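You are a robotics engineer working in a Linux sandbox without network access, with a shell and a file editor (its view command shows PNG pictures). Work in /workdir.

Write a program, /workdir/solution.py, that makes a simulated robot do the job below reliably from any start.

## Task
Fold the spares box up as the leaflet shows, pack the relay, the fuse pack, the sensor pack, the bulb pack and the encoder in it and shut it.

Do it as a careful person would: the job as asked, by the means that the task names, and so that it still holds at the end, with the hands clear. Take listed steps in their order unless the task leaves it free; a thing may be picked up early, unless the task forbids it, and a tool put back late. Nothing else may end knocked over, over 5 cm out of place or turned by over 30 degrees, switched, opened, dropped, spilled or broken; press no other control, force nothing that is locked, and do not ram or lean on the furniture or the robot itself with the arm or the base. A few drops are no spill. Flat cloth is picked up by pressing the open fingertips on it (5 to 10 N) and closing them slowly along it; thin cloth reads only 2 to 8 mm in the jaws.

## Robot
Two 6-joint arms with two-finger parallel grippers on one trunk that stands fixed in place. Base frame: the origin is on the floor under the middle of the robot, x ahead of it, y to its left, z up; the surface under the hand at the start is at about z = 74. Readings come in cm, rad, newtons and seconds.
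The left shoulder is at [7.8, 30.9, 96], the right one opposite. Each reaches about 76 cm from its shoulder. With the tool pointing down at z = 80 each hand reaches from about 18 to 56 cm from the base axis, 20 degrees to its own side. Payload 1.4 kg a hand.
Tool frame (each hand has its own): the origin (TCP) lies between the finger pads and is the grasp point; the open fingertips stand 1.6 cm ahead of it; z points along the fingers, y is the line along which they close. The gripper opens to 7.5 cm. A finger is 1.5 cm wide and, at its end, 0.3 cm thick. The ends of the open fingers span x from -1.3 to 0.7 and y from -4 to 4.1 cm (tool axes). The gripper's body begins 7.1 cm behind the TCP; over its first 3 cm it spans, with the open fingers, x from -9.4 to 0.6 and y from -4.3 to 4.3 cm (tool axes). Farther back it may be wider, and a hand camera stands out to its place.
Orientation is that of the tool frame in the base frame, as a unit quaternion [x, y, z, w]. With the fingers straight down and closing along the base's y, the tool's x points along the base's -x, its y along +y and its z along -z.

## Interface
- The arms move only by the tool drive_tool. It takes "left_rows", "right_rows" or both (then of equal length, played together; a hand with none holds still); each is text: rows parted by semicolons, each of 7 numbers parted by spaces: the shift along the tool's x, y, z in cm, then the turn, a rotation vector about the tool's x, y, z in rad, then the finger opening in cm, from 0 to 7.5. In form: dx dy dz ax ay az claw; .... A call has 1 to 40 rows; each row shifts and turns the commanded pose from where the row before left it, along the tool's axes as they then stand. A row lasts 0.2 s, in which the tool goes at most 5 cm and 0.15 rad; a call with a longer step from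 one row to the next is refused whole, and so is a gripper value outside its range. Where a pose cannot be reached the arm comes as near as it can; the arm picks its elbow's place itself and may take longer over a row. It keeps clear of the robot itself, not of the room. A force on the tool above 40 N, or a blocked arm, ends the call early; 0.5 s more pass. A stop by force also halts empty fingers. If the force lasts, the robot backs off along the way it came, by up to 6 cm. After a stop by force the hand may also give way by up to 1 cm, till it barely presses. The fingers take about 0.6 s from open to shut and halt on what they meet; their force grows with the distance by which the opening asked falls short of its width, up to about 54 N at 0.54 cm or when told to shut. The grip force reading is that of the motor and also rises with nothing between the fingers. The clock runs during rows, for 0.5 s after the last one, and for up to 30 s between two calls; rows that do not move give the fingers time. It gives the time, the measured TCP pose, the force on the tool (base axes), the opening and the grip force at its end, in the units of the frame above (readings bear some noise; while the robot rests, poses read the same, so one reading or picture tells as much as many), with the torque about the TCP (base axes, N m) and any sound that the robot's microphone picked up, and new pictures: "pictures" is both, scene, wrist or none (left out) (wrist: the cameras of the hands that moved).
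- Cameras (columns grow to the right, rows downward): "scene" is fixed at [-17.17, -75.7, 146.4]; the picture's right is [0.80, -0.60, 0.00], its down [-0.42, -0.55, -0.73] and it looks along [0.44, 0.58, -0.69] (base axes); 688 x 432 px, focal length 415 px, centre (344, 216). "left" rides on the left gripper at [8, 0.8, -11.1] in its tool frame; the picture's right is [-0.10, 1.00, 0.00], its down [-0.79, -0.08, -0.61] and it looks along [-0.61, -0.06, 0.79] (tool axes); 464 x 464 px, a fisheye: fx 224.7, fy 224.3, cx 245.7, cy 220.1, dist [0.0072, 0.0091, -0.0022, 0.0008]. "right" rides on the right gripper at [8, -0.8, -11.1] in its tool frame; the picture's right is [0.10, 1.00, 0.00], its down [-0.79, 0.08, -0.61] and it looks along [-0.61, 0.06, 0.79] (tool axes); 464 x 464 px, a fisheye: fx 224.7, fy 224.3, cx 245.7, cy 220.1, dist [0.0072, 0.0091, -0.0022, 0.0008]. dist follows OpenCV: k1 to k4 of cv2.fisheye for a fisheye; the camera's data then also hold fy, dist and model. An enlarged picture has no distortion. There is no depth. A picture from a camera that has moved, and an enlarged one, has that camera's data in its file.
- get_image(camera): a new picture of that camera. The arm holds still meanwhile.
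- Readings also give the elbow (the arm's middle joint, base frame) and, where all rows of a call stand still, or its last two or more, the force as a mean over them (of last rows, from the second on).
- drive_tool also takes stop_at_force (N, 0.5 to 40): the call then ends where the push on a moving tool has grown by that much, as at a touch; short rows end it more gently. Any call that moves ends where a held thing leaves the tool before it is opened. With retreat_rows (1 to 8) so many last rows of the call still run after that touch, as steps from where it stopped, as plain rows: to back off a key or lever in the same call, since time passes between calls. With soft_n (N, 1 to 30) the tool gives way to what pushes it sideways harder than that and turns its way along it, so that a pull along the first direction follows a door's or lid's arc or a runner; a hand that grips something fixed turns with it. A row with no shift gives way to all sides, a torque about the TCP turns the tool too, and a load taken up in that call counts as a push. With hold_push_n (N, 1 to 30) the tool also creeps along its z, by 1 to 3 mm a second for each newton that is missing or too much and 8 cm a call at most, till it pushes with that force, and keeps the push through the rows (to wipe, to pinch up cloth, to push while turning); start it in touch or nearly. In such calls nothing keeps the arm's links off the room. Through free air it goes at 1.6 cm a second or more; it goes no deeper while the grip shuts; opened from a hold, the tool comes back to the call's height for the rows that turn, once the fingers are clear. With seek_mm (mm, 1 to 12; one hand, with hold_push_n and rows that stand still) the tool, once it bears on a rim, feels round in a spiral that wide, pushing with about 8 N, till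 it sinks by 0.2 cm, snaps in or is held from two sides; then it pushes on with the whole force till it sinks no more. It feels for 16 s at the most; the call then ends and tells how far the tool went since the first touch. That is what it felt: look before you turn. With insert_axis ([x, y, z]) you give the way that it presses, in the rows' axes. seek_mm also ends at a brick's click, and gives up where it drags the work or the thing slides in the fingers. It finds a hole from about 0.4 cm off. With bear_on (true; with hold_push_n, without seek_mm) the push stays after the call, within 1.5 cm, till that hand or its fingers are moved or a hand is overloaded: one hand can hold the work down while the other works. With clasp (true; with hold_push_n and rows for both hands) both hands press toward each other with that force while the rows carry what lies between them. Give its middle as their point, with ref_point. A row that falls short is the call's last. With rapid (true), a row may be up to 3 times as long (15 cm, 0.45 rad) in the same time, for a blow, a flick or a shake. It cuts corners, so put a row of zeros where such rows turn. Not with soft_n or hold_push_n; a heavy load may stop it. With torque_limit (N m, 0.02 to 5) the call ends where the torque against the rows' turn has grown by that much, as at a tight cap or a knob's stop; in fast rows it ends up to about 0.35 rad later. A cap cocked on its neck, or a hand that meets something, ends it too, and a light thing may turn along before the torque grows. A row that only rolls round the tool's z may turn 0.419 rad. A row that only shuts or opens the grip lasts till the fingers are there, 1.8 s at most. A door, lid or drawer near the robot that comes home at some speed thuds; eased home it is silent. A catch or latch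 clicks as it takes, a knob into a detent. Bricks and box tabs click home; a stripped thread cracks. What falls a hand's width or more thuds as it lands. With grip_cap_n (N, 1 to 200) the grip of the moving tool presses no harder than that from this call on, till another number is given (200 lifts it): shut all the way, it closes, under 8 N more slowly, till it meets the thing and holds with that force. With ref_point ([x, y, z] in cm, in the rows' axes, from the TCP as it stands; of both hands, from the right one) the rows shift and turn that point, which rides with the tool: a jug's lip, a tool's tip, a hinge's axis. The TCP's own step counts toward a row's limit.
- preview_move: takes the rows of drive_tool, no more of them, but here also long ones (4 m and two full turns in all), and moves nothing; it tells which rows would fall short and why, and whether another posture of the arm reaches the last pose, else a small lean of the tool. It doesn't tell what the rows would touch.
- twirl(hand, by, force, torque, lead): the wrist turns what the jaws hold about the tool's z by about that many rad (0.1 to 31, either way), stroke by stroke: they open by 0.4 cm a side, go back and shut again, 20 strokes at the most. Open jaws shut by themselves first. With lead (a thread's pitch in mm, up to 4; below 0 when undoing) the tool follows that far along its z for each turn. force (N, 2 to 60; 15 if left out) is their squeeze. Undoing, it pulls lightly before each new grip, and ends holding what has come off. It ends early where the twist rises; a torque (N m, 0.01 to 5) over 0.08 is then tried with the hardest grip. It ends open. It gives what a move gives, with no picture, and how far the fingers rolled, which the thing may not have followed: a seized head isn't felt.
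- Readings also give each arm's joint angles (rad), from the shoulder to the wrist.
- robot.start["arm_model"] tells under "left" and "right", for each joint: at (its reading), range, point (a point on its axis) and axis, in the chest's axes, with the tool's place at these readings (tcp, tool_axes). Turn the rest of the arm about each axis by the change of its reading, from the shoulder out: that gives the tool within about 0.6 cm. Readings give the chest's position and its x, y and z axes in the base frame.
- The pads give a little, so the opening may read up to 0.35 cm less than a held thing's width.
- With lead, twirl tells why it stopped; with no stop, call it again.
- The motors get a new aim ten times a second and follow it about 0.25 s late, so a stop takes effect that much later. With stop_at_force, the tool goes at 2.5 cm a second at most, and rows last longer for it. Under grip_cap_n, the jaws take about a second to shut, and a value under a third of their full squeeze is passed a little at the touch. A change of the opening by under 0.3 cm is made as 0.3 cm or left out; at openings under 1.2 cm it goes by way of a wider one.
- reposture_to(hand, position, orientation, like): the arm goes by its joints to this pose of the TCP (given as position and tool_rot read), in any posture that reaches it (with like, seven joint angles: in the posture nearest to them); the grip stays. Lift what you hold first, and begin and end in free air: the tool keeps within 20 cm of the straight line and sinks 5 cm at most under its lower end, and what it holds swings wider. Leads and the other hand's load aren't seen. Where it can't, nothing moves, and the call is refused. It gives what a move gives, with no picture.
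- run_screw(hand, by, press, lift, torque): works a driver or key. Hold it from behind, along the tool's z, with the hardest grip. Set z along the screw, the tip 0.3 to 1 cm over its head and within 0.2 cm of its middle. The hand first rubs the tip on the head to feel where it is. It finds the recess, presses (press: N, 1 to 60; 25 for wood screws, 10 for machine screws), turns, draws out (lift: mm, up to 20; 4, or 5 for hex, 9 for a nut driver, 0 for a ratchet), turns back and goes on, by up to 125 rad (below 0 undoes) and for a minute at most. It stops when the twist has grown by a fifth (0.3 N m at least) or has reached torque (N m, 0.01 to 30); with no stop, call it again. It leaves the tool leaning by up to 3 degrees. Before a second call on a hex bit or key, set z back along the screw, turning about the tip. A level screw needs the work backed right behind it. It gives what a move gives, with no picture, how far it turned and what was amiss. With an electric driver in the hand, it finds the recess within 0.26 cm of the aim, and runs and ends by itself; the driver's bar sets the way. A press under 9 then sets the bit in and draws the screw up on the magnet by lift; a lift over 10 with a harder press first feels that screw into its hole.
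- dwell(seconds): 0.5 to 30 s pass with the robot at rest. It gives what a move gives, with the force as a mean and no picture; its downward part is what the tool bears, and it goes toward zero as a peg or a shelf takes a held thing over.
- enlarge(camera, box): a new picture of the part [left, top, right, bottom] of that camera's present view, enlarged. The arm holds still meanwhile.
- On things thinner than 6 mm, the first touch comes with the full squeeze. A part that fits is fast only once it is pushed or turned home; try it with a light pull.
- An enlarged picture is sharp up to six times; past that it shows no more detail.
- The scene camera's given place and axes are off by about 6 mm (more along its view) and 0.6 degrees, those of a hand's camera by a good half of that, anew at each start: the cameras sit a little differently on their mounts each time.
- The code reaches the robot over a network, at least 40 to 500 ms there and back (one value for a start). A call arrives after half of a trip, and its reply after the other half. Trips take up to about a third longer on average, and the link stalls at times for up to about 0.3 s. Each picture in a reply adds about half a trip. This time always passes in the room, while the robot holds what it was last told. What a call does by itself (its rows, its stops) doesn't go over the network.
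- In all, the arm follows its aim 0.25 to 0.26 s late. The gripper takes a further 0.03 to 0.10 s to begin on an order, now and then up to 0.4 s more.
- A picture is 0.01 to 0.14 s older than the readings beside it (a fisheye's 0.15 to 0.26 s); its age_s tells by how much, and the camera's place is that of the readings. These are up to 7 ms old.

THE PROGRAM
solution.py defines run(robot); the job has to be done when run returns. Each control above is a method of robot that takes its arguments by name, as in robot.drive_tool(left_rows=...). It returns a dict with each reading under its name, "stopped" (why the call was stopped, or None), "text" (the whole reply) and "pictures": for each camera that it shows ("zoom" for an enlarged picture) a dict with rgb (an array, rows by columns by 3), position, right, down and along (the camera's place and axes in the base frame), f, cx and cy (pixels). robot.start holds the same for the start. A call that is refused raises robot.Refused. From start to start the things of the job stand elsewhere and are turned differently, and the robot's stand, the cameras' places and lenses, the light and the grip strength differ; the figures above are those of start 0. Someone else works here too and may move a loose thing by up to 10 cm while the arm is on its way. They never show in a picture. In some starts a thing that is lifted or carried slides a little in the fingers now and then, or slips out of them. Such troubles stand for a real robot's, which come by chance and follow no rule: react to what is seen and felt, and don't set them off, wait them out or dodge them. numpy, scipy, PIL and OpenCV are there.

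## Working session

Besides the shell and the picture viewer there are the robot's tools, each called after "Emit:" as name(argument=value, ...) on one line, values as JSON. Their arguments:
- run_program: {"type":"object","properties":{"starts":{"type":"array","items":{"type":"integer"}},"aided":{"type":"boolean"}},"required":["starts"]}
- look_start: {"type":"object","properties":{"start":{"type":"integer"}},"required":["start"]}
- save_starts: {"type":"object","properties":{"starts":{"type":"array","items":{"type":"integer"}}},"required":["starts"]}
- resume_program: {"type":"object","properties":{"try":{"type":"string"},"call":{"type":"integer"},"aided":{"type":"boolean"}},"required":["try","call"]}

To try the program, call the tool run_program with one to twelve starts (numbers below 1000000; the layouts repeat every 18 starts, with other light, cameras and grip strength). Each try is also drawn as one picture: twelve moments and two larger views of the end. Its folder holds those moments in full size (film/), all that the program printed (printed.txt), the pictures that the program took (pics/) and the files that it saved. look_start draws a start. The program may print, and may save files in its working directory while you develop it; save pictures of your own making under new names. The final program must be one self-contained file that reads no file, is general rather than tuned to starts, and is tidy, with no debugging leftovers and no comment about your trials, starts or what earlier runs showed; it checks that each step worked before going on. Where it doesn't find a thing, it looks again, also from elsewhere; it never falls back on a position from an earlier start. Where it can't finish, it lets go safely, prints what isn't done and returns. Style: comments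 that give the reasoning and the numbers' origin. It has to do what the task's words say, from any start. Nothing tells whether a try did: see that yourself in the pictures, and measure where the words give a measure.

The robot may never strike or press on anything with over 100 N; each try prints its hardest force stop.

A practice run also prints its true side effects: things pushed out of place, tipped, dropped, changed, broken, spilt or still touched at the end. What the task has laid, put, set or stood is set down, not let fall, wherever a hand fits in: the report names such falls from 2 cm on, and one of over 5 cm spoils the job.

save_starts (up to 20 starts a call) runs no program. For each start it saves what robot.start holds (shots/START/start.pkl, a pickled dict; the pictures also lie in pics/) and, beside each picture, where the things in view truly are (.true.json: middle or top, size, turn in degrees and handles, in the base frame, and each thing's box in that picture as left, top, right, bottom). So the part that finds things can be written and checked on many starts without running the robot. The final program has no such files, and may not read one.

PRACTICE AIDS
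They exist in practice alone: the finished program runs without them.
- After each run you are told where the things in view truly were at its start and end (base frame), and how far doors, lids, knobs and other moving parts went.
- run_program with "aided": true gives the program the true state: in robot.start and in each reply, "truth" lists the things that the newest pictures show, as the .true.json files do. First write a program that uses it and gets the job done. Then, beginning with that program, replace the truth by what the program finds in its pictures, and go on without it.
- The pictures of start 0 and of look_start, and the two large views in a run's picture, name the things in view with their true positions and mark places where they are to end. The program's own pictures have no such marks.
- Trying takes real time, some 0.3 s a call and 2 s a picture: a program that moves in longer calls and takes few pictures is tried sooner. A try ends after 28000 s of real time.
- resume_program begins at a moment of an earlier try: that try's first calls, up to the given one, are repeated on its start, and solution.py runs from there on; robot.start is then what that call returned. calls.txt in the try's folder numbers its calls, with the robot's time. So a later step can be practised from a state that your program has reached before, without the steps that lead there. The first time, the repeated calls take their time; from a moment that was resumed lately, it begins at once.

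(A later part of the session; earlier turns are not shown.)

```bash
cd /workdir && cat src/f_hands.py src/g_survey.py
```

```text
# ---------------------------------------------------------------------------------------------------- moving
# Where an idle hand waits (joint angles): folded up high on its own side, pointing down and away from the work.
PARKED = {"left": np.array([.5, -.2, 1.7, 1.2, 0, 0]), "right": np.array([-.9, -.2, 1.7, 1.2, 0, 0])}


class Hands:
    """Drives the arms, by aims for their joints, and keeps them off the room, the box and each other."""

    def __init__(self, robot):
        self.robot, self.now = robot, dict(robot.start)
        self.arm = {h: Arm(robot.start, h) for h in HANDS}
        self.aim = {h: self.joints(h) for h in HANDS}
        self.claw = {h: OPEN for h in HANDS}
        self.bias = {h: np.zeros(6) for h in HANDS}      # how far the joints rest short of their aims
        self.adrift = set(HANDS)                         # hands whose aim is known only roughly, as after a stop
        self.room = self.box = None

    def joints(self, h):
        return self.arm[h].joints(self.now[h + "_joint angles"])

    def pose(self, h):
        return self.arm[h].true_pose(self.joints(h))

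    def opening(self, h):
        return self.now[h + "_opening"]

    def state(self, h):
        return self.joints(h), self.claw[h]

    def play(self, h, postures, claws=None, lead=0, step=4.0, still=0, again=False, **options):
        """Goes through the postures, with the aim `lead` beyond each, by at most `step` cm a row. Returns why the
        robot stopped short, if it did."""
        arm, aims = self.arm[h], np.reshape(postures + lead, (-1, 6))
        claws = np.broadcast_to(np.clip(self.claw[h] if claws is None else claws, 0, OPEN), len(aims))
        path = [np.r_[self.aim[h], self.claw[h]]]
        for goal in np.c_[np.clip(aims, arm.low + .02, arm.high - .02), claws]:
            T = arm.read_pose(np.linspace(path[-1], goal, 11)[:, :6])
            D = inv(T[:-1]) @ T[1:]
            rows = 10 * max(norm(D[:, :3, 3]).max() / step, norm(rotvec(D[:, :3, :3])).max() / min(.14, step * .06))
            path += list(np.linspace(path[-1], goal, int(rows) + 2)[1:])
        path = np.array(path + path[-1:] * still)
        pictures = options.pop("pictures", "none")
        for first in range(0, len(path) - 1, 40):
            part = path[first:first + 41]
            T = arm.read_pose(part[:, :6])
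            D = inv(T[:-1]) @ T[1:]
            rows = ";".join(" ".join("%.6f" % v for v in row) for row in np.c_[D[:, :3, 3], rotvec(D[:, :3, :3]), part[1:, 6]])
            self.now.update(self.robot.drive_tool(**{h + "_rows": rows}, **options,
                                                  pictures=pictures if first + 41 >= len(path) else "none"))
            self.aim[h], self.claw[h] = part[-1, :6], part[-1, 6]
            if self.now["stopped"] or "out of reach" in self.now["text"]:
                # After a stop the robot's aim is where the hand stands; short of a pose, it still has its lead.
                self.aim[h] = self.joints(h) + (0 if self.now["stopped"] else np.broadcast_to(lead, aims.shape)[-1])
                self.adrift.add(h)
                why = self.now["stopped"] or "out of reach"
                if self.now["stopped"] and not again:
                    # The same goes for the other hand, which so loses its push if it is holding the box down.
                    other, aim = OTHER[h], self.aim[OTHER[h]]
                    self.aim[other] = self.joints(other)
                    self.adrift.add(other)
                    if norm(aim - self.aim[other]) > .1:
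                        self.play(other, aim, step=1.2, again=True)
                return why
        return None

    def follow(self, h, poses, claws=None, push=None, **options):
        """Goes through true tool poses. `push` is (force, point of the tool) for the hand to bear on something."""
        q = self.arm[h].solve(np.asarray(poses))
        return self.play(h, q, claws, self.bias[h] + (self.arm[h].give(q, *push) if push else 0), **options)

    def glide(self, h, T, claw=None, **options):
        """Goes to T in a straight line."""
        here = self.pose(h)
        t = np.linspace(0, 1, int(norm(T[:3, 3] - here[:3, 3]) / 2.5) + 2)[1:]
        return self.follow(h, blend(here, T, t), claw, **options)

    def settle(self, h, T, claw=None, within=.25, tries=2, **options):
        """Goes to T in free air, and aims off by what sag and friction leave, till the fingertips are there."""
        stopped = self.glide(h, T, claw, **options)
        for _ in range(tries):
            if stopped or norm(apply(self.pose(h), TIP) - apply(T, TIP)) < within:
                break
            self.bias[h] = np.clip(self.bias[h] + self.arm[h].solve(T) - self.joints(h), -.06, .06)
            stopped = self.follow(h, T)
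        return stopped

    def resync(self, h):
        """Rows are steps from the robot's own aim, so in free air that aim is set anew wherever it may differ from ours."""
        if h in self.adrift:
            aim = self.joints(h)
            self.now.update(self.robot.reposture_to(hand=h, position=self.now[h + "_position"], orientation=self.now[h + "_tool_rot"]))
            self.aim[h] = aim
            self.adrift.discard(h)

    def wait(self, seconds):
        for _ in range(int(np.ceil(seconds / 30)) * (seconds > .5)):
            self.now.update(self.robot.dwell(seconds=float(seconds / np.ceil(seconds / 30))))

    def grip(self, h, claw, force=200):
        self.play(h, self.aim[h], claw, still=1, grip_cap_n=force)
        return self.opening(h)

    def clearance(self, h, q, opening, cloud=None, other=None, tips=True):
        """The least gap (cm) between the arm at each posture and the table, the room, `cloud` and the other arm
        (`other`: its posture and opening). Without `tips`, the fingers' ends may touch the table."""
        c, r = self.arm[h].balls(q, opening)
        counts = np.where(tips | (np.arange(len(r)) >= TIPS), 0, np.inf)
        gap = np.minimum(self.room.gap(c), c[..., 2] - TABLE + counts)
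        if cloud is not None and len(cloud):
            gap = np.minimum(gap, cKDTree(cloud).query(c)[0])
        if other is not None:
            c2, r2 = self.arm[OTHER[h]].balls(*other)
            gap = np.minimum(gap, (norm(c[..., None, :] - c2) - r2).min(-1) - 1)
        return (gap - r).min(-1)

    def route(self, h, goal, claw):
        """A way through the joints' space: straight if that is free, else over ever higher ends."""
        arm, start = self.arm[h], self.joints(h)
        lifted = lambda q, by: np.clip(arm.solve(raised(arm.true_pose(q), by)), arm.low + .08, arm.high - .08)
        gap = lambda q: self.clearance(h, q, max(claw, self.claw[h]), self.box.cloud(), self.state(OTHER[h]))
        ways = [[goal]] + [[lifted(start, a), lifted(goal, b), goal] for a in (4, 9, 15) for b in (4, 9, 15)]
        ways += [[lifted(start, 9), via, lifted(goal, 9), goal] for via in (PARKED[h], np.r_[goal[0], PARKED[h][1:5], goal[5]])]
        best, worst = None, -np.inf
        for way in ways:
            q = np.vstack([np.linspace(a, b, 16) for a, b in zip([start] + way, way)])
            # Near its ends a way can't be freer than they are; from there it should gain room quickly, up to 3 cm.
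            tip = apply(arm.read_pose(q), TIP)
            ends = gap(np.array([start, goal]))
            wanted = np.minimum(3, np.minimum(ends[0] + .2 * norm(tip - tip[0]), ends[1] + .2 * norm(tip - tip[-1])))
            short = (gap(q) - wanted).min()
            if short > worst:
                best, worst = way, short
            if worst > -.3:
                break
        return best, worst > -2 and ends[1] > -.3

    def travel(self, h, goal, claw=None, alone=False, **options):
        """Takes the hand through free air to these joint angles."""
        claw = self.claw[h] if claw is None else claw
        self.resync(h)
        way, free = self.route(h, goal, claw)
        if not free and not alone and norm(self.joints(OTHER[h]) - PARKED[OTHER[h]]) > .3:
            self.park(OTHER[h])
            way, free = self.route(h, goal, claw)
        if not free:
            raise Failed("no free way for the %s hand" % h)
        stopped = self.play(h, np.array(way), claw, self.bias[h], step=4.8, **options)
        if stopped:
            raise Failed("the %s hand was stopped on its way: %s" % (h, stopped))
        if norm(self.joints(h) - self.aim[h]) > .12:
            self.adrift.add(h)
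            raise Failed("the %s hand did not get to its place %s" % (h, np.degrees(self.joints(h) - self.aim[h])))

    def park(self, h):
        if norm(self.joints(h) - PARKED[h]) > .15:
            self.travel(h, PARKED[h])

    def picture(self, h):
        """The hand's view. Its picture is up to 0.26 s older than the readings, so the arm must have come to rest."""
        self.play(h, self.aim[h], pictures="wrist")
        return self.view(h)

    def view(self, camera):
        view = View(self.now["pictures"][camera], self.arm[camera].camera(self.joints(camera)) if camera in HANDS else None)
        for h in set(HANDS) - {camera}:
            centres, radii = self.arm[h].balls(self.joints(h), self.claw[h])
            view.hide(centres[-8:], radii[-8:] + 2.5)
        return view

    def viewpoints(self, h, points, near, far, count=3000):
        """Postures at which the hand's camera has these points well in view, from `near` to `far` cm off."""
        arm, random = self.arm[h], np.random.default_rng(0)
        along = unit(np.c_[random.uniform(-1.3, 1.3, (count, 2)), -np.ones(count)])
        R = frame(along, random.normal(size=(count, 3)))
        eye = points.mean(0) - along * random.uniform(near, far, (count, 1))
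        # The fingers hide the picture's lower middle, so the points are put 12 degrees above its centre.
        q = arm.solve(pose(R @ turn(X, -12), eye) @ inv(arm.mount))
        q = q[arm.room(q) > 8]
        q = q[self.clearance(h, q, OPEN, self.box.cloud(), self.state(OTHER[h])) > 5]
        d = unit(apply(inv(arm.camera(q))[:, None], points))
        return q, ((abs(d[..., :2]).max(-1) < sin(50)) & (d[..., 2] > .4) & (d[..., 1] < .35)).mean(1)


# ---------------------------------------------------------------------------------------------------- the survey
STIFF = np.full(len(NAMES), .01)       # a spread for creases that are known to be flat


def calibrate(arms, blank, shots):
    """Fits both arms' calibrations and the flat blank's place to the edge points of all shots (hand, joints, view,
    points). Returns the blank and how many pixels each shot's points miss it by."""
    def misses(x):
        arms["left"].cal, arms["right"].cal = x[:48].reshape(2, 24) * Arm.SPREAD
        base = blank.moved(*x[48:]).base
        return [((view.pixel(apply(base, flat), arms[h].camera(q)) - seen) * n).sum(1) for h, q, view, (_, flat, n, seen) in shots]

    # As in refine(), a point counts as good to 2 pixels. The blank may shift by some 2 cm against the scene's picture.
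    x = least_squares(lambda x: np.r_[np.concatenate(misses(x)) / 2, x[:48], x[48:] / [2, 2, 4]],
                      np.r_[arms["left"].cal / Arm.SPREAD, arms["right"].cal / Arm.SPREAD, 0, 0, 0], max_nfev=6).x
    rest = [np.sqrt(np.mean(m ** 2)) for m in misses(x)]
    for h, q, view, _ in shots:
        view.T = arms[h].camera(q)
    return blank.moved(*x[48:]), rest


def flat_on_table(box):
    return Box(pose(turn(Z, heading(box.base)), [*box.base[:2, 3], TABLE + CARD / 2]), box.angles)


def survey(hands):
    """Finds the blank, and uses it as a chart on which each arm learns where its hand truly is: the motors' readings
    are off by up to 6 degrees. The same pictures then give the map of the table. Returns those pictures."""
    first = [hands.view(camera) for camera in ("scene", *HANDS)]
    blank, score = find_blank(first)
    if score < 300:
        raise Failed("the blank is not in sight")
    hands.box = flat_on_table(refine(first[0], search(first[0], blank, 3, {}), 1, STIFF)[0])
    hands.room = Room(first[:1], hands.box)
    shots = []
    for h in ("right", "left"):
        hands.park(OTHER[h])
        places, share = hands.viewpoints(h, apply(hands.box.base, RIM[::10] * (1, 1 if h == "right" else .6, 1)) +
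                                         (h == "left") * 10 * Y, 24, 45, 8000)
        places = places[share > .8]
        if len(places) < 8:
            raise Failed("the %s hand can't get a view of the blank" % h)
        # Eight postures as unlike each other as can be, visited in the order of the hand's roll.
        chosen = [places[0]]
        for _ in range(7):
            chosen.append(places[norm((places[:, None] - chosen) * [2, 2, 2, 1.5, 1.5, 1]).min(1).argmax()])
        for q in sorted(chosen, key=lambda q: q[5]):
            hands.travel(h, q)
            view = hands.picture(h)
            _, points, bad = refine(view, search(view, hands.box, 4, {}), 3, STIFF, (20, 12, 8, 5, 3))
            if points and len(points[0]) > 60 + bad:
                shots.append((h, hands.joints(h), view, points))
                hands.box, rest = calibrate(hands.arm, hands.box, shots)
                hands.room = Room(first[:1] + [shot[2] for shot in shots], hands.box)
                continue
            if True:
                print(h, "bad", points and len(points[0]), bad)
    return [shot[2] for shot in shots]
```

```bash
cd /workdir && cat src/h_ways.py
```

```text
# ---------------------------------------------------------------------------------------------------- ways to work
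FRONT = ["front", "top", "inner", "right tab", "left tab"]
ROLLED = FRONT + ["right front ear", "left front ear"]


class Way:
    """One way to do a step: the hand, and its key poses and openings in the box's frame. The hand has to keep off the
    box but for the panels in `ignores`, and bears with `force` on the points in `stands`, which need the table under
    them."""
    cost, force, stands, ignores = 0.0, 0.0, np.zeros((1, 3)), []
    sweeps = []                        # angles that the creases pass, at which the box must not meet the hand that holds it
    shared = None                      # how many of the key poses that hand stays for, if not for all


def combinations(kind, *fixed, **choices):
    return [kind(*fixed, **dict(zip(choices, values))) for values in itertools.product(*choices.values())]


def crease(name, station):
    """A frame on a crease: x out along the flat panel, y along the crease, z up."""
    k = NAMES.index(name)
    out = np.cross(Z, AXIS[k])
    return pose(np.column_stack([out, np.cross(Z, out), Z]), PIVOT[k] + abs(AXIS[k]) * station)


class Astride(Way):
    """A hand astride a crease, closing across it. `sign` says which way round the hand is, and `lean` how far it
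    leans along the crease. A positive tilt raises the outer finger."""

    def __init__(self, name, hand, station, sign, lean):
        self.name, self.hand, self.station, self.sign, self.lean = name, hand, station, sign, lean
        self.frame = crease(name, station)
        self.cost = abs(lean) / 30

    def finger(self, opening, side):
        """The tip of the outer (1) or inner (-1) finger, in the tool frame."""
        return TIP + np.asarray(side * self.sign * opening / 2)[..., None] * Y

    def at(self, tilt, opening, x, z, side=-1):
        """The pose with that finger's tip at (x, z) of the crease's frame."""
        R = turn(Y, -np.asarray(tilt, float)) @ turn(X, self.lean) @ frame(-Z, self.sign * Y)
        place = np.asarray(x)[..., None] * X + (np.asarray(z)[..., None] + .5 * abs(sin(self.lean))) * Z
        return self.frame @ placed(R, place, self.finger(np.asarray(opening, float), side))


class Fold(Astride):
    """One finger pins the card inside the crease, the other works the flap from outside, up to a tilt of `tilt`."""
    force = 28.0
    GAP = .6                           # between the outer pad and the flap's edge, for the hand to come down

    def __init__(self, box, name, hand, station, sign, lean, tilt):
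        super().__init__(name, hand, station, sign, lean)
        k = NAMES.index(name)
        x = np.arange(3, 6, .02)
        self.length = x[_inside(k, apply(self.frame, x[:, None] * X)) > 0].max()
        self.angle = box[name]
        self.inset = min(5.6, OPEN - self.GAP - self.length * max(cos(self.angle), 0))
        self.tilt, self.cost = tilt, self.cost + (42 - tilt) / 15
        self.openings = np.array([OPEN, OPEN, 3, OPEN])
        self.poses = self.at([-2, -2, tilt, tilt], self.openings, -self.inset, [self.length * sin(self.angle) + 2.5, .15, .15, .15])
        self.stands = apply(self.frame, [[-self.inset, 0, 0], [0, 0, 0]])
        self.ignores = [n for n, own in zip(NAMES, CARRIES[k]) if own]


class Hold(Astride):
    """A grip on both faces of a standing side wall: to draw the box over the table, or to hold it down with that wall upright."""

    def __init__(self, name, hand, station, sign, lean, force=0.0, height=2.2):
        super().__init__(name, hand, station, sign, lean)
        self.openings, self.force = np.array([5, 5, 0]), force
        self.poses = self.at(0, 0, np.array([.8, .8, 0]), [6.5, height, height])
        self.ignores, self.stands = [name], apply(self.frame, [[-1, 0, 0]]) * (force > 0)


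def slanted(hands, hand, point, lean, side, roll):
    """A rotation, in the box's frame, for a hand over this point of the box: leaning out from the arm's foot and to
    one side, and rolled from the middle of its wrist's range."""
    base = hands.box.base
    out = unit((apply(base, point) - hands.arm[hand].foot) * [1, 1, 0])
    return base[:3, :3].T @ turn(out, side) @ turn(np.cross(out, Z), lean) @ frame(-Z, -out) @ turn(Z, roll)


SLANTS = dict(lean=[-15, 0, 15, 30, 42], side=[-32, -16, 0, 16, 32], roll=[-90, -45, 0, 45, 90])


class Press(Way):
    """Shut fingers that pin the box to the table while the other hand works, by the lowest corner of their end."""

    def __init__(self, hands, near, force, hand, spot, lean, side, roll):
        self.hand, self.force, self.stands, self.openings = hand, force, np.array([spot]), np.zeros(2)
        self.ignores = ROLLED if spot[2] > 1 else []
        R = slanted(hands, hand, self.stands[0], lean, side, roll)
        self.point = Poke.END - np.clip(8 * R[2], -1, 1) * [.75, .3, 0]
        self.poses = placed(R, self.stands + [[0, 0, 6], [0, 0, 0]], self.point)
        # The nearer to the work, the less the box tends to turn about the fingers.
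        self.cost = norm(self.stands[0] - near) / 8 + np.hypot(lean, side) / 40


class Seat(Way):
    """Shut fingers press on the top of the rolled wall, with the 1.5 cm of their ends across it."""
    name, force, ignores = "top", 24.0, ROLLED

    def __init__(self, hand, station, sign, lean):
        self.hand, self.stands, self.openings, self.cost = hand, np.array([[station, -7.7, 4.95]]), np.zeros(2), abs(lean) / 20
        self.frame = crease("front", station)  # dbg
        self.finger = lambda o, s: TIP  # dbg
        self.poses = placed(turn(Y, lean) @ frame(-Z, sign * Y), self.stands + [[0, 0, 5], [0, 0, 0]], Poke.END)


class Poke(Way):
    """Shut fingers push an ear round while the other hand holds the box. They lean back so that only their tips
    touch it, low down: a push at its top would tip the side wall in and jam the ear on the card under it, or later
    bend the wall out. `facing` is the angle from the push to the tool's x at first; the hand follows a share of the turn."""
    RADIUS, HEIGHT = 4.3, 1.7
    END = TIP - .3 * X                 # the middle of the shut fingers' end, which is 1.5 by 0.6 cm

    def __init__(self, name, hand, facing, share):
        self.name, self.hand, self.ignores = name, hand, [name]
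        mirror = np.r_[np.sign(OUTLINE[NAMES.index(name)].mean(0)), 1]
        way = lambda deg: (cos(deg)[:, None] * Y - sin(deg)[:, None] * X) * mirror
        self.angles = e = np.arange(-27, 142, 3.0)
        self.ahead, off = way(e + 90), facing + (share - 1) * e
        # Over their last 3.2 cm the fingers widen by 1.3 cm on their backs and by 1.9 cm on the side of the tool's -x.
        lean = 5 + atan(np.hypot(1.3 * sin(off), 1.9 * np.minimum(cos(off), 0)), 3.2)
        R = turn(np.cross(self.ahead, Z), lean) @ frame(-Z, way(e + 90 + off))
        clear = CARD / 2 + np.hypot(.75 * cos(off), .3 * sin(off))
        self.path = placed(R, [9.85, 7.82, self.HEIGHT] * mirror + self.RADIUS * way(e) - clear[:, None] * self.ahead, self.END)
        self.claws, self.points = 0 * e, np.tile(self.END, (len(e), 1))
        self.pushes = np.interp(e, [-8, 15, 141], [0, 1, 2.5])[:, None] * self.ahead
        keys = self.path[np.searchsorted(e, [-27, 0, 30, 63, 100, 141])]
        self.poses = np.concatenate([raised(keys[:1], 6), keys, raised(keys[3:4], 6)])
        self.openings, self.cost = np.zeros(len(self.poses)), lean.mean() / 25


def bearing(deg):
    """Unit vectors in a crease's frame, at these angles up from the flat panel."""
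    return np.stack([cos(deg), 0 * cos(deg), sin(deg)], -1)


def strip(wall, top, up, bend, out):
    """The point `out` cm along the panel beyond a wall and its top, with the wall at `up` and the rest bent by `bend`."""
    return wall * bearing(up) + top * bearing(up + bend / 2) + np.asarray(out)[..., None] * bearing(up + bend)


class Lift(Astride):
    """A fingertip presses on the far edge of the flat front strip and takes it up by friction, so that the crease keeps
    enough of a bend for a finger to get under it."""
    REACH, ANGLE = 10.14, 54
    TILT = -8                          # keeps the inner finger 1 cm over the card
    ignores = FRONT

    def __init__(self, hand, station, sign, lean):
        super().__init__("front", hand, station, sign, lean)
        a = np.r_[0, 0, 0, np.linspace(0, self.ANGLE, 10)]
        r = self.REACH + np.r_[1.2, .5, 0, np.zeros(10)]
        self.path = self.at(self.TILT, OPEN, r * cos(a), r * sin(a) - .2, 1)
        self.pushes = rotate(self.frame, np.r_[-1, -2, -2, 0, np.full(9, 2)][:, None] * bearing(a + 90) -
                             np.r_[0, 2, np.full(11, 5.5)][:, None] * bearing(a))
        away = self.at(self.TILT, OPEN, self.REACH + 2, [self.REACH * sin(self.ANGLE) + 1], 1)
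        self.poses = np.concatenate([raised(self.path[:1], 7), self.path[[0, 8, -1]], away])
        self.openings, self.stands = np.full(5, OPEN), apply(self.frame, [[self.REACH + 1, 0, 0], [0, 0, 0]])


class Roll(Astride):
    """A fingertip gets behind the lifted front strip, pushes it up till the wall stands, and bends the inner wall over
    and down. The other finger then meets it from outside the front wall."""
    WALL, TOP, INNER, LEVER = 4.79, .68, 4.67, 3.2
    ignores, sweeps = FRONT, [{"front": 90, "top": half, "inner": half} for half in (15, 30, 45, 60)]

    def __init__(self, box, hand, station, sign, lean, tilt):
        super().__init__("front", hand, station, sign, lean)
        first = np.clip(box["top"] + box["inner"], 0, 150)
        edge = strip(self.WALL, self.TOP, box["front"], first, self.INNER)
        # Under a straight strip the tip begins 2 cm below the edge, which rides on the finger's back till the tip takes over.
        rise = np.arange(3.0, 90, 3)
        below = strip(self.WALL, self.TOP, rise, first, self.LEVER)[:, 2] - edge[2]
        rise = rise[(rise > box["front"] - 6) & (first + rise > 60) | (below > -2) & (first < 30)]
        self.angles = bend = np.r_[first + 0 * rise, np.linspace(first, 180, int((180 - first) / 3) + 1)]
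        up = np.r_[rise, np.full(len(bend) - len(rise), 90)]
        tips = strip(self.WALL, self.TOP, up, bend, self.LEVER) + .3 * bearing(up + np.minimum(bend, 120) - 90)
        tilts = np.maximum(np.interp(bend, [0, 60, 90, 160], [tilt, -42, -30, 0]) + up - 90, tilt)
        # The outer fingertip stays 1 cm below the front wall's top, and off the wall unless it is needed to push it up:
        # the robot stops whenever a grip is made and lost again.
        claws = np.maximum((np.where(up < 90, .15, 1) - (tips * bearing(up - 90)).sum(1)) / np.maximum(sin(up - tilts), .3),
                           ((tips * bearing(up)).sum(1) - 3.8) / np.maximum(-cos(up - tilts), .1))
        self.claws = np.clip(claws, 0, np.where(bend > 90, OPEN, np.clip((tips[:, 2] - 2.5) / sin(-tilt), 0, OPEN)))
        self.path, self.points = self.at(tilts, self.claws, tips[:, 0], tips[:, 2]), self.finger(self.claws, -1)
        self.ahead, self.bent = rotate(self.frame, bearing(up + bend + 90)), len(rise)
        inward, down = (np.interp(bend, [0, 15, 45, 90, 135, 180], f) for f in ([1.5, 3.5, 2.5, 0, -2, -4], [0, 0, 1, 5, 6, 3]))
        self.pushes = rotate(self.frame, -np.c_[inward, 0 * bend, down])
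        start = tips[0] + 1.5 * bearing(max(up[0] + first, 90) - 90)
        claw = min(self.claws[0] + 2.5 * (first > 60), OPEN)
        entry = self.at(tilts[0], claw, max(edge[0] + 2, start[0]), np.array([max(edge[2], start[2]) + 3, start[2]]))
        keys = np.r_[0, self.bent // 2, np.linspace(self.bent, len(bend) - 1, 5).astype(int)]
        self.poses, self.openings = np.concatenate([entry, self.path[keys]]), np.r_[claw, claw, self.claws[keys]]
        self.cost += (50 + tilt) / 20


class Raise(Hold):
    """A grip on the lid's flap or one of its wings, which swings the lid and the back wall up as one piece."""
    ANGLE = 56

    def __init__(self, box, name, hand, station, sign, lean):
        super().__init__(name, hand, station + 22 * (name != "flap"), sign, lean)
        swing = lambda deg: about(PIVOT[NAMES.index("back")], X, deg)
        self.angles = np.arange(self.ANGLE, box["back"], -1.5)[::-1]
        self.path, self.claws, self.points = swing(self.angles) @ self.poses[2], 0 * self.angles, np.tile(TIP, (len(self.angles), 1))
        # A slight pull along the lid keeps its own crease straight.
        self.ahead, self.pushes = rotate(swing(self.angles), Z), rotate(swing(self.angles), [0, 2, 3])
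        self.rest = swing(.6 * (self.ANGLE - 14)) @ self.poses[2]
        self.poses = np.concatenate([inv(box.base) @ box.panels()[NAMES.index("lid")] @ self.poses, self.path[[len(self.path) // 2, -1]]])
        self.openings = np.r_[self.openings, 0, 0]


class Shut(Astride):
    """The outer finger gets under the raised lid, pushes it up and bends it over the box. The inner finger comes down
    before the flap, which lands on the front wall at about 75 degrees unless it is folded by 98."""
    WALL, LID, LEVER, ALONE, LANDS = 4.84, 15.32, 10.5, 51, 77
    ignores, shared, sweeps = NAMES, 7, [{"back": 90, "lid": lid} for lid in (20, 32, 44, ALONE + 3)]

    def __init__(self, box, hand, station, sign, lean, tilt):
        super().__init__("back", hand, station, sign, lean)
        first = np.clip(box["lid"], 0, self.ALONE - 3)
        rise = np.arange(np.clip(box["back"], 0, 84) - 3, 90, 3)
        self.angles = bend = np.r_[first + 0 * rise, np.arange(90, first, -1.5)[::-1]]
        up = np.r_[rise, np.full(len(bend) - len(rise), 90)]
        edge, slope = strip(self.WALL, 0, up, bend, self.LID), up + bend
        # The lid's edge rides on the finger's pad till the lid is the steeper of the two.
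        inset = np.interp(slope, [50, 90], [2.2, self.LID - self.LEVER])
        self.tips = edge - inset[:, None] * bearing(np.maximum(slope, 90 + tilt)) + .2 * bearing(slope - 90)
        tilts = np.where(up < 90, tilt, np.interp(bend, [0, 35, 50, 75, 84], [tilt, max(tilt, -34), -20, -5, -10]))
        self.claws = np.full(len(bend), OPEN)
        self.path, self.points = self.at(tilts, OPEN, self.tips[:, 0], self.tips[:, 2], 1), self.finger(self.claws, 1)
        self.ahead, self.bent = rotate(self.frame, bearing(slope + 90)), len(rise)
        self.pushes = 2 * self.ahead
        entry = raised(self.path[:1], -.5) @ pose(p=[[0, 0, -9], [0, 0, -2]])
        keys = np.r_[0, self.bent // 2, self.bent, np.searchsorted(bend, [33, self.ALONE, 75, 90])]
        self.poses = np.concatenate([entry, self.path[keys], self.tuck(np.array([5.0]))])
        self.openings = np.r_[OPEN, OPEN, self.claws[keys], 5]
        self.cost += (50 + tilt) / 20

    def tuck(self, opening):
        """With the outer finger on the landed lid, a tilt of 12 degrees puts the inner one 1.5 cm over the front wall."""
        x, _, z = self.tips[np.searchsorted(self.angles, self.LANDS)]
        return self.at(12, opening, x, z, 1)
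```

```bash
cd /workdir && cat src/i_plan.py
```

```text
SETTING = 10                           # s; a crease keeps 55 % of a bend at once, and 64 % if it is held this long


class Job:
    def __init__(self, robot):
        self.hands = Hands(robot)

    @property
    def box(self):
        return self.hands.box

    # ------------------------------------------------------------------------------------------------ planning
    def costs(self, ways, bases):
        """[way, place of the box]: low for a plain way with the joints far from their stops and near where they are;
        infinite if it is out of reach or would bear on air."""
        table = np.full((len(ways), len(bases)), np.inf)
        for row, way in zip(table, ways):
            arm = self.hands.arm[way.hand]
            fit = np.flatnonzero(lookup(self.hands.room.inland, apply(bases[:, None], way.stands)).min(1) > 1)
            fit = fit[arm.room(arm.solve(bases[fit] @ way.poses[1])) > 4]
            q = arm.solve(bases[fit, None] @ way.poses)
            room = arm.room(q).min(1)
            row[fit] = np.where(room > 4, way.cost + 8 / np.maximum(room, 4) + .2 * norm(q[:, 0] - self.hands.joints(way.hand)), np.inf)
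        return table

    def postures(self, way, base):
        """The way's postures and openings, and its aims too: the robot keeps those off itself, and a push puts them
        some cm aside."""
        arm = self.hands.arm[way.hand]
        q = arm.solve(base @ way.poses)
        return np.vstack([q, q + arm.give(q, -way.force * Z, TIP)]), np.tile(way.openings, 2)

    def gap(self, way, base):
        """The least room that a way leaves to the room, the box and the joints' stops."""
        arm, (q, openings) = self.hands.arm[way.hand], self.postures(way, base)
        cloud = Box(base, self.box.angles).cloud(way.ignores)
        centres, radii = arm.balls(q, openings)
        return min((to_platform(centres) - radii).min() - 1, (np.minimum(q - arm.low, arm.high - q).min() - .02) * 20,
                   self.hands.clearance(way.hand, q[:len(q) // 2], way.openings, cloud[cloud[:, 2] > TABLE + .6], tips=False).min())

    def mate(self, way, holders, costs, base):
        """The cheapest holder that keeps 1.5 cm from the working arm, and off the panels that it moves. Holders that
        don't fit at this place at all get an infinite cost."""
        arm, fit = self.hands.arm[OTHER[way.hand]], [k for k in np.argsort(costs) if costs[k] < np.inf and holders[k].hand != way.hand]
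        centres, radii = self.hands.arm[way.hand].balls(*(part[:way.shared] for part in self.postures(way, base)))
        centres, radii = centres.reshape(-1, 3), np.tile(radii + 1.5, len(centres))
        gap = lambda c, r, centres, radii: (cdist(c.reshape(-1, 3), centres) - radii).min(1).reshape(c.shape[:-1]) - r
        still = [n for n, moves in zip(NAMES, CARRIES[NAMES.index(way.name)]) if not moves]
        swept = np.vstack([Box(base, self.box.angles).bent(angles).cloud(still) for angles in way.sweeps] + [np.zeros(3)])
        for first in range(0, len(fit), 100):
            some = np.array(fit[first:first + 100])
            c, r = arm.balls(arm.solve(base @ np.array([holders[k].poses[-1] for k in some])), 0)
            free = gap(c, r, centres, radii).min(1) > 0
            for k in some[free][gap(c[free], r, swept, 0).min(1) > 0][:12]:
                if self.gap(holders[k], base) < .3:
                    costs[k] = np.inf
                    continue
                balls = arm.balls(*self.postures(holders[k], base))
                if gap(*balls, centres, radii).min() > 0 and (not way.shared or gap(*balls, swept, 0).min() > 0):
                    return holders[k]
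        return None

    def choose(self, ways, holders, bases, effort=0):
        """The best way, with a way for the other hand to hold the box if `holders` are given, and the box's place."""
        cost, second = self.costs(ways, bases) + effort, self.costs(holders, bases)
        for row, way in zip(cost, ways if holders else []):
            row += second[[w.hand != way.hand for w in holders]].min(0, initial=np.inf)
        budget = 2000
        while budget > 0 and np.isfinite(cost).any():
            w, b = np.unravel_index(cost.argmin(), cost.shape)
            cost[w, b], budget = np.inf, budget - 1
            cost[w] += .05                 # so that one hopeless way, or place, doesn't use up all the tries
            cost[:, b] += .02
            if self.gap(ways[w], bases[b]) > .3:
                holder = holders and self.mate(ways[w], holders, second[:, b], bases[b])
                if holder or not holders:
                    return ways[w], holder, bases[b]
                budget -= 20
                cost[w] += .15
        return None

    def places(self):
        """Where the box can be drawn to by a standing wall: the places, the effort and the grip for each."""
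        room, box = self.hands.room, self.box
        grips = self.grips()
        grips = [g for g, c in zip(grips, self.costs(grips, box.base[None])) if np.isfinite(c) and self.gap(g, box.base) > .3]
        if not grips:
            return None
        steps = np.array(list(itertools.product(range(-16, 17, 2), range(-16, 17, 2), range(-48, 49, 8))), float)
        moved = lambda d: pose(turn(Z, heading(box.base) + d[:, 2]), box.base[:3, 3] + d * [1, 1, 0])
        rim = apply(inv(box.base) @ box.panels()[RIM_PANEL[::3]], RIM[::3])
        # The box keeps 1 cm from everything on its way, and its weight stays well on the table.
        least = min(1, room.gap(apply(box.base, rim)).min())
        for point in (np.zeros(3), box.cloud().mean(0) @ box.base[:3, :3] + inv(box.base)[:3, 3]):
            steps = steps[lookup(room.inland, apply(moved(steps), point)) > 4]
        for part in (1, .75, .5, .25):
            steps = steps[room.gap(apply(moved(part * steps)[:, None], rim)).min(1) >= least - (part < 1) * .5]
        cost = np.maximum(self.costs(grips, moved(steps)), self.costs(grips, moved(steps / 2))) + self.costs(grips, box.base[None])
        effort = norm(steps * [1, 1, .3]) / 10 + .2 * cost.min(0)
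        return moved(steps), effort, [grips[k] for k in cost.argmin(0)]

    def plan(self, ways, holders=lambda: [], worst=3.0):
        """A way for the step, after drawing the box to a better place if it can't be done well where it is."""
        for _ in range(3):
            found = self.choose(ways(), holders(), self.box.base[None])
            cost = self.costs(found[:1], self.box.base[None])[0, 0] if found else np.inf
            places = self.places() if cost > worst else None
            better = places and self.choose(ways(), holders(), *places[:2])
            if not better or self.costs(better[:1], better[2][None])[0, 0] > cost - 1:
                break
            self.draw(places[2][norm(places[0] - better[2]).sum(1).argmin()], better[2])
        else:
            found = self.choose(ways(), holders(), self.box.base[None])
        return found and found[:2]

    # ------------------------------------------------------------------------------------------------ looking
    def look(self, h, ranges={}, slack=1.0):
        """Corrects the box's place, and the angles of the named creases within their ranges, from the hand's picture."""
        view = self.hands.picture(h)
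        spread = np.array([20 if n in ranges else .01 if self.box[n] == 0 else 2 for n in NAMES])
        box, points, bad = refine(view, search(view, self.box, slack, ranges), .1, spread)
        good = points is not None and len(points[0]) > 25 + bad
        if good:
            self.hands.box = box
        return good

    def approach(self, way, claw):
        """Takes the hand to the first pose of its way, and looks from there."""
        hands, h = self.hands, way.hand
        goal = hands.arm[h].solve(self.box.base @ way.poses[0])
        hands.park(OTHER[h])
        far = norm(goal - hands.joints(h)) > .35
        hands.travel(h, goal, claw, grip_cap_n=200)
        if far:
            self.look(h)

    def bear(self, h, T, point, force, aside=np.zeros(3)):
        """Sets the hand down on the card before it pushes: the aim for a push lies well to one side of the spot."""
        # The force is reckoned from the motors, so friction and a fast ramp can take it to the robot's limit of 40 N.
        for share in (1, .8, .65):
            if not self.hands.follow(h, [T] * 4, push=(np.outer([0, 0, .3, 1], aside) - np.outer([2, 2, .6 * force, force], share * Z), point), step=1.2):
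                return force * share
        raise Failed("the %s hand can't bear on the card" % h)

    def grasp(self, way):
        """Comes down astride a wall and shuts on it. Tells whether the card is between the fingers."""
        self.hands.settle(way.hand, self.box.base @ way.poses[1])
        self.hands.follow(way.hand, self.box.base @ blend(way.poses[1], way.poses[2], [.3, .6, 1, 1]), [3.5, 2, 0, 0], still=2)
        return .1 < self.hands.opening(way.hand) < .6

    def draw(self, way, goal):
        """Draws the box to `goal` by one of its walls, held 0.4 cm high so that the hand can't press it on the table."""
        hands, h = self.hands, way.hand
        print("draw", way.name, h, way.station, way.sign, way.lean, goal[:2, 3], "%.0f" % heading(goal))  # dbg
        self.approach(way, 5)
        base = self.box.base
        if self.grasp(way):
            hands.follow(h, raised(blend(base, goal, np.linspace(0, 1, 7)) @ way.poses[2], .4), step=1.5)
            hands.settle(h, goal @ way.poses[2])
            base = hands.pose(h) @ inv(way.poses[2])
        hands.box = flat_on_table(Box(base, self.box.angles))
        hands.follow(h, self.box.base @ way.poses[[2, 1, 0]], [1.5, 5, 5], step=2.5)
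        self.look(h, slack=3)

    def pins(self, near, spots, force=22):
        return combinations(Press, self.hands, near, force, hand=HANDS, spot=spots, **SLANTS)

    def both(self, ways, holders):
        """Plans a step for two hands, brings them to their places, and holds the box down with one of them."""
        hands = self.hands
        found = self.plan(ways, holders)
        if not found:
            raise Failed("no way to get both hands to the " + ways()[0].name)
        way, holder = found
        print(type(way).__name__, way.name, way.hand, "cost %.1f" % way.cost, "holder", holder.stands[0], "%.1f" % holder.cost)  # dbg
        for w in (holder, way):
            hands.travel(w.hand, hands.arm[w.hand].solve(self.box.base @ w.poses[0]), w.openings[0], grip_cap_n=200)
        if isinstance(holder, Hold):
            self.grasp(holder)
            self.bear(holder.hand, self.box.base @ holder.poses[2], TIP, holder.force)
        else:
            high = holder.stands[0, 2] > 1
            if high:
                self.look(holder.hand)
            hands.settle(holder.hand, self.box.base @ raised(holder.poses[1], 1), within=.15 if high else .4)
            self.bear(holder.hand, self.box.base @ raised(holder.poses[1], -.2), holder.point, holder.force, 2.5 * high * self.box.base[:3, 1])
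            print("     holder at", apply(inv(self.box.base) @ hands.pose(holder.hand), holder.point))  # dbg
        self.look(way.hand, slack=1.5)
        return way, holder

    def let_go(self, holder):
        self.hands.follow(holder.hand, self.box.base @ holder.poses[::-1], holder.openings[::-1], step=3)

    def shove(self, way, first, last, stride, most, tries=4, **options):
        """Pushes along the way's path against a crease. The arm yields by about 1 cm for every 2 N, so it goes by
        strides, and after each the push is corrected by what the fingertip is off. Returns how far the tip has got."""
        hands, h, base = self.hands, way.hand, self.box.base
        tips = apply(base @ way.path, way.points)
        goal, reached, forward, aside = first, first, 0.0, np.zeros(3)
        for _ in range(3 * (last - first) // stride + tries):
            part = np.r_[goal + 3:min(reached + stride, last):3, max(goal, min(reached + stride, last))]
            goal, ahead = part[-1], rotate(base, way.ahead[part])
            push = rotate(base, way.pushes[part]) + forward * ahead + aside
            stopped = hands.follow(h, base @ way.path[part], way.claws[part], (push, way.points[part]), step=1.5, **options)
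            if stopped and "held thing" not in stopped:
                return None
            tip = apply(hands.pose(h), way.points[goal])
            reached = max(reached, norm(tips[:goal + 1] - tip).argmin())
            lag, off = (tips[goal] - tip) @ ahead[-1], tips[reached] - tip
            off -= off @ ahead[-1] * ahead[-1]
            forward, aside = np.clip(forward + 1.2 * lag, -5, most), np.clip(aside + off, -4, 4)
            print("    goal %.0f at %.0f lag %.1f off" % (way.angles[goal], way.angles[reached], lag), (tip - tips[goal]) @ base[:3, :3], "fw %.1f op %.1f g%.0f" % (forward, hands.opening(h), hands.now[h + "_gripper_force"]), end="")  # dbg
            hands.robot.say()  # dbg
            if goal == last and lag < .3:
                break
        return reached

    # ------------------------------------------------------------------------------------------------ folding
    def pin(self, way, tilt, opening, claw=None, force=26, on=-1, **options):
        """Tilts and closes the hand while its inner finger pins the card where it is."""
        tilt, opening = np.broadcast_arrays(np.atleast_1d(tilt), opening)
        # With both tips down the push is shared; it passes to the inner one as the outer one rises.
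        point = way.finger(opening, np.interp(tilt, [-2, 3], [-.6, -1]) + on + 1)
        return self.hands.follow(way.hand, self.box.base @ way.at(tilt, opening, -way.inset, -.4), opening if claw is None else claw,
                                 (-force * Z, point), step=1.2, **options)

    def fold_once(self, way, last):
        hands, h, L, d, angle = self.hands, way.hand, way.length, way.inset, way.angle
        self.approach(way, OPEN)
        hands.settle(h, self.box.base @ way.at(-2, OPEN, -d, 1), within=.15)
        level = -2 if angle < 10 else 0
        self.bear(h, self.box.base @ way.at(level, OPEN, -d, -.4), way.finger(OPEN, -.6), 26)
        if angle < SLIDES:
            touch = d + L * cos(angle)
            self.pin(way, level, touch + .1, still=1)
            self.pin(way, level, touch, touch - 1, still=3, grip_cap_n=CAP)
            d = np.clip(hands.opening(h) + .1 - L * cos(angle), d - .6, d + .6)
            a = np.arange(angle + 4, 100, 4)
            x, z, up = L * cos(a) + d, L * sin(a) - .15, L * sin(angle) - .15
            opening = np.sqrt(x * x + z * z - up * up)
            tilt = atan(z, x) - atan(up, opening)
            keep = (tilt < way.tilt) & (a < 75)
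            tilt, opening = tilt[keep], opening[keep]
            stopped = self.pin(way, tilt, opening, opening - .9, force=24)
            hands.wait(3 * (not stopped))
        else:
            reach = min(L - 1.3, (d * sin(way.tilt) - .1) / sin(140 - way.tilt))
            a = np.linspace(80, last, 10)
            r = np.interp(a, [80, 130], [1, reach])
            x, z = r * cos(a) + .3 * sin(a) + d, r * sin(a) - .3 * cos(a) - .15
            level = np.arange(OPEN, d + .9, -.5)
            tilt, opening = np.minimum(np.r_[0 * level, atan(z, x)], way.tilt), np.r_[level, np.maximum(np.hypot(x, z), 1.3)]
            stopped = self.pin(way, tilt, opening, on=np.interp(np.r_[0 * level, a], [135, 165], [-1, -.55]), grip_cap_n=15, still=1)
            hands.wait(SETTING * (not stopped))
        # Open with a light hold on the card, and draw back along the fingers.
        M = inv(self.box.base @ way.frame) @ hands.pose(h)
        tilt = atan(M[0, 2], -M[2, 2])
        if stopped:
            hands.play(h, hands.aim[h], OPEN, still=2)
        else:
            self.pin(way, tilt, np.linspace(hands.opening(h), OPEN, 4)[1:], force=10)
        out = self.box.base @ way.at(tilt, OPEN, -way.inset, .15) @ pose(p=-3 * Z)
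        hover = self.box.base @ way.at([tilt / 2, -2], OPEN, -way.inset, [7, 7.5])
        hands.follow(h, [out, *hover], OPEN)
        self.look(h, {way.name: (0, 114)}, 3 if stopped else 1.5)

    def fold(self, name, enough, last):
        stations = [19, 21, 23, 25] if "wing" in name else [-5, -2.5, 0, 2.5, 5]
        for _ in range(6):
            if self.box[name] >= enough:
                break
            found = self.plan(lambda: combinations(Fold, self.box, name, hand=HANDS, station=stations, sign=[1, -1],
                                                   lean=[-30, -15, 0, 15, 30], tilt=[42, 35, 28]))
            if not found:
                return
            way = found[0]
            print("Fold", name, way.hand, way.station, way.sign, way.lean, way.tilt, 'inset %.2f' % way.inset)  # dbg
            self.fold_once(way, last)

    def poke(self, name):
        hands = self.hands
        corner = 8 * np.r_[np.sign(OUTLINE[NAMES.index(name)].mean(0)), 0]
        way, holder = self.both(lambda: combinations(Poke, name, hand=HANDS, facing=range(-150, 181, 30), share=[1, .66, .33, 0]),
                                lambda: self.pins(corner / 3, [(x, y, .15) for x in (-4, 0, 4) for y in (-4, 0, 4)]))
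        h, base = way.hand, self.box.base
        hands.settle(h, base @ way.path[0])
        if self.shove(way, 0, len(way.path) - 1, 12, 8, pictures="wrist"):
            hands.wait(SETTING)
        back = np.flatnonzero(way.angles >= 63)[::-3]
        hands.follow(h, base @ way.path[back], push=(rotate(base, way.pushes[back]) * np.linspace(.6, 0, len(back))[:, None], way.END), step=2)
        hands.follow(h, base @ way.poses[-1])
        self.look(h, {name: (0, 111), NAMES[PARENT[NAMES.index(name)]]: (66, 93)})
        self.let_go(holder)

    # ------------------------------------------------------------------------------------------------ the front
    def grips(self, force=0.0, walls=("right side", "left side")):
        return combinations(Hold, name=[n for n in walls if self.box[n] > 50], hand=HANDS, station=[-3, 0, 3], sign=[1, -1],
                            lean=[-25, 0, 25], force=[force])

    def straighten(self, name):
        """A crease's friction holds a wall anywhere within some 7 degrees; after a pinch it stands at the upper end."""
        found = self.plan(lambda: self.grips(walls=[name]))
        if found:
            self.approach(found[0], 5)
            self.grasp(found[0])
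            self.let_go(found[0])
            self.look(found[0].hand, {name: (66, 93)}, 2)

    def lift(self):
        hands = self.hands
        way, holder = self.both(lambda: combinations(Lift, **ASTRIDE), lambda: self.pins(Y, [(x, y, .15) for x in (-3, 0, 3) for y in (1, 3)], 24))
        h, base = way.hand, self.box.base
        hands.settle(h, base @ raised(way.path[0], .8), within=.2)
        if not hands.follow(h, base @ way.path, push=(rotate(base, way.pushes), way.finger(OPEN, 1)), step=1, pictures="wrist"):
            self.tell(way, "lifted")  # dbg
            hands.wait(4)
        hands.follow(h, base @ way.poses[[3, 4]], step=2)
        self.look(h, {"front": (0, 60), "top": (0, 30)})
        self.let_go(holder)

    def push_up(self, way):
        h, base, rise = way.hand, self.box.base, slice(0, way.bent + 1, 3)
        self.hands.settle(h, base @ way.poses[1], within=.3)
        self.hands.follow(h, base @ way.path[rise], way.claws[rise], (1.5 * rotate(base, way.ahead[rise]), TIP), step=1.5, pictures="both")
        self.tell(way, "up")  # dbg

    def roll(self):
        """The front ears stop the front wall at upright only if a side wall stands true, so the other hand grips one."""
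        hands = self.hands
        way, holder = self.both(lambda: combinations(Roll, self.box, **ASTRIDE, tilt=[-50, -42, -34]), lambda: self.grips(18))
        h, base = way.hand, self.box.base
        self.push_up(way)
        reached = self.shove(way, way.bent, len(way.path) - 7, 7, 12, pictures="both")
        if reached and way.angles[reached] > 145:
            # The tabs meet the base 20 degrees early. Tilted outward, the inner pad draws the wall up and over; a light
            # grip then slides to the wall's foot, and tilting back draws the tabs down into their slots.
            for tilt, height, down, grip in ((-8, 1.6, 0, 200), (-6, .8, 18, 10), (-6, .8, 14, 40), (10, .8, 14, 40), (0, .8, 0, 30)):
                hands.follow(h, base @ way.at(tilt, 0, -.34, height), 0, (3 * base[:3, 1] - down * Z, TIP), still=3, grip_cap_n=grip, pictures="wrist")
                self.tell(way, "squeeze %d %.1f %d %d" % (tilt, height, down, grip))  # dbg
        hands.follow(h, hands.pose(h), 5, still=3)
        hands.follow(h, raised(hands.pose(h), 10), grip_cap_n=200)
        view = hands.picture(h)
        self.tell(way, "free")  # dbg
        done = search(view, self.box.bent({n: 90 for n in FRONT[:3] + ["right side", "left side", "right front ear", "left front ear"]}), .5, {})
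        sprung = search(view, self.box.bent({"front": 52, "top": 50, "inner": 40}), .5, {"inner": (-40, 90), "front": (20, 66)})
        print("   rolled? %.0f sprung %.0f" % (view.agreement(done, True), view.agreement(sprung, True)), sprung.angles[1:4])  # dbg
        hands.box = max(done, sprung, key=lambda box: view.agreement(box, True))
        self.let_go(holder)
        self.look(h)

    def seat(self):
        """Presses on the rolled wall's top till its tabs are home."""
        hands = self.hands
        found = self.plan(lambda: combinations(Seat, hand=HANDS, station=[-4, 0, 4], sign=[1, -1], lean=[-20, 0, 20]))
        if not found:
            raise Failed("no way to press on the front wall")
        way = found[0]
        self.approach(way, 0)
        hands.settle(way.hand, self.box.base @ raised(way.poses[1], 1), within=.2)
        for force in (8, 16, 24):
            hands.follow(way.hand, [self.box.base @ raised(way.poses[1], -.3)] * 2, push=(-force * Z, TIP), step=1.2, pictures="wrist")
            self.tell(way, "seat %d" % force)  # dbg
        self.let_go(way)
        self.look(way.hand)

    # ------------------------------------------------------------------------------------------------ the lid
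    def on_side(self):
        return combinations(Hold, name=["right side", "left side"], hand=HANDS, station=[-4, -2], sign=[1, -1],
                            lean=[-36, -24, -12, 0, 12, 24, 36], force=[16], height=[2.9])

    def raise_lid(self):
        hands = self.hands
        way, holder = self.both(lambda: combinations(Raise, self.box, name=["flap", "right wing", "left wing"], **ASTRIDE), self.on_side)
        h, base = way.hand, self.box.base
        if self.grasp(way):
            self.shove(way, 0, len(way.path) - 1, 12, 8, pictures="both")
            hands.wait(SETTING)
            hands.follow(h, base @ way.rest, step=1.5)
        here = hands.pose(h)
        hands.follow(h, [here, here, here @ pose(p=-7 * Z)], [3, 5, 5], step=2)
        self.look(h, {"back": (0, 45)})
        self.let_go(holder)

    def shut(self, hold=SETTING):
        hands = self.hands
        way, holder = self.both(lambda: combinations(Shut, self.box, **dict(ASTRIDE, station=[-2.5, 0, 2.5]), tilt=[-42, -34, -26]),
                                lambda: self.pins(4.8 * Z - 7.8 * Y, [(x, -7.82, 4.85) for x in (-2.5, 0, 2.5)], 16))
        h = way.hand
        self.push_up(way)
        alone, lands = np.searchsorted(way.angles, [way.ALONE, way.LANDS + 3])
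        self.shove(way, way.bent, alone, 12, 3, pictures="both")
        print("     holder at", apply(inv(self.box.base) @ hands.pose(holder.hand), holder.point))  # dbg
        hands.box = self.box.bent({"back": 90, "lid": way.ALONE})
        self.let_go(holder)
        hands.follow(holder.hand, self.box.base @ holder.poses[0] @ pose(p=-6 * Z), step=3)
        hands.travel(holder.hand, PARKED[holder.hand], alone=True)
        self.look(h, {"lid": (35, 65)}, 2)
        reached = self.shove(way, alone, lands, 6, 3, pictures="both", tries=1)
        self.look(h, {"lid": (65, 90)}, 1)
        base = self.box.base
        depth = lambda opening: apply(inv(base) @ hands.pose(h), way.finger(opening, 1))[2]
        if depth(OPEN) > way.tips[lands, 2] + .2:
            hands.follow(h, base @ way.tuck(np.array([OPEN])), OPEN, (-6 * Z, way.finger(OPEN, 1)), step=1, pictures="both")
            self.tell(way, "tilted")  # dbg
            landed = depth(OPEN)
            for opening in np.arange(6, 3.9, -.4):
                hands.follow(h, base @ way.tuck(opening), opening, (-6 * Z + 1.5 * base[:3, 1], way.finger(opening, 1)), step=1, still=1, pictures="both")
                self.tell(way, "tuck %.1f" % opening)  # dbg
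                if depth(opening) < landed - .5:
                    break
            hands.follow(h, base @ way.path[lands], OPEN, (-4 * Z, way.finger(OPEN, 1)), step=1, pictures="both")
            self.tell(way, "opened")  # dbg
        for force in (4, 12, 24):
            hands.follow(h, base @ way.path[-1], OPEN, (-force * Z, way.points[-1]), still=3, step=1, pictures="both")
            self.tell(way, "pressed %d" % force)  # dbg
        hands.wait(hold)
        for up in (0, 1, 3, 8):
            hands.follow(h, raised(base @ way.path[-1], up), step=1, pictures="both")
            self.tell(way, "free %d" % up)  # dbg
        hands.follow(h, raised(base @ way.path[-1], 20) @ pose(p=0 * Z), pictures="both")
        hands.wait(10)
        self.look(h, {"lid": (30, 93), "back": (40, 93)}, 2)


SLIDES, CAP = 27, 12
ASTRIDE = dict(hand=HANDS, station=[-2, 0, 2], sign=[1, -1], lean=[-30, -15, 0, 15, 30])
```

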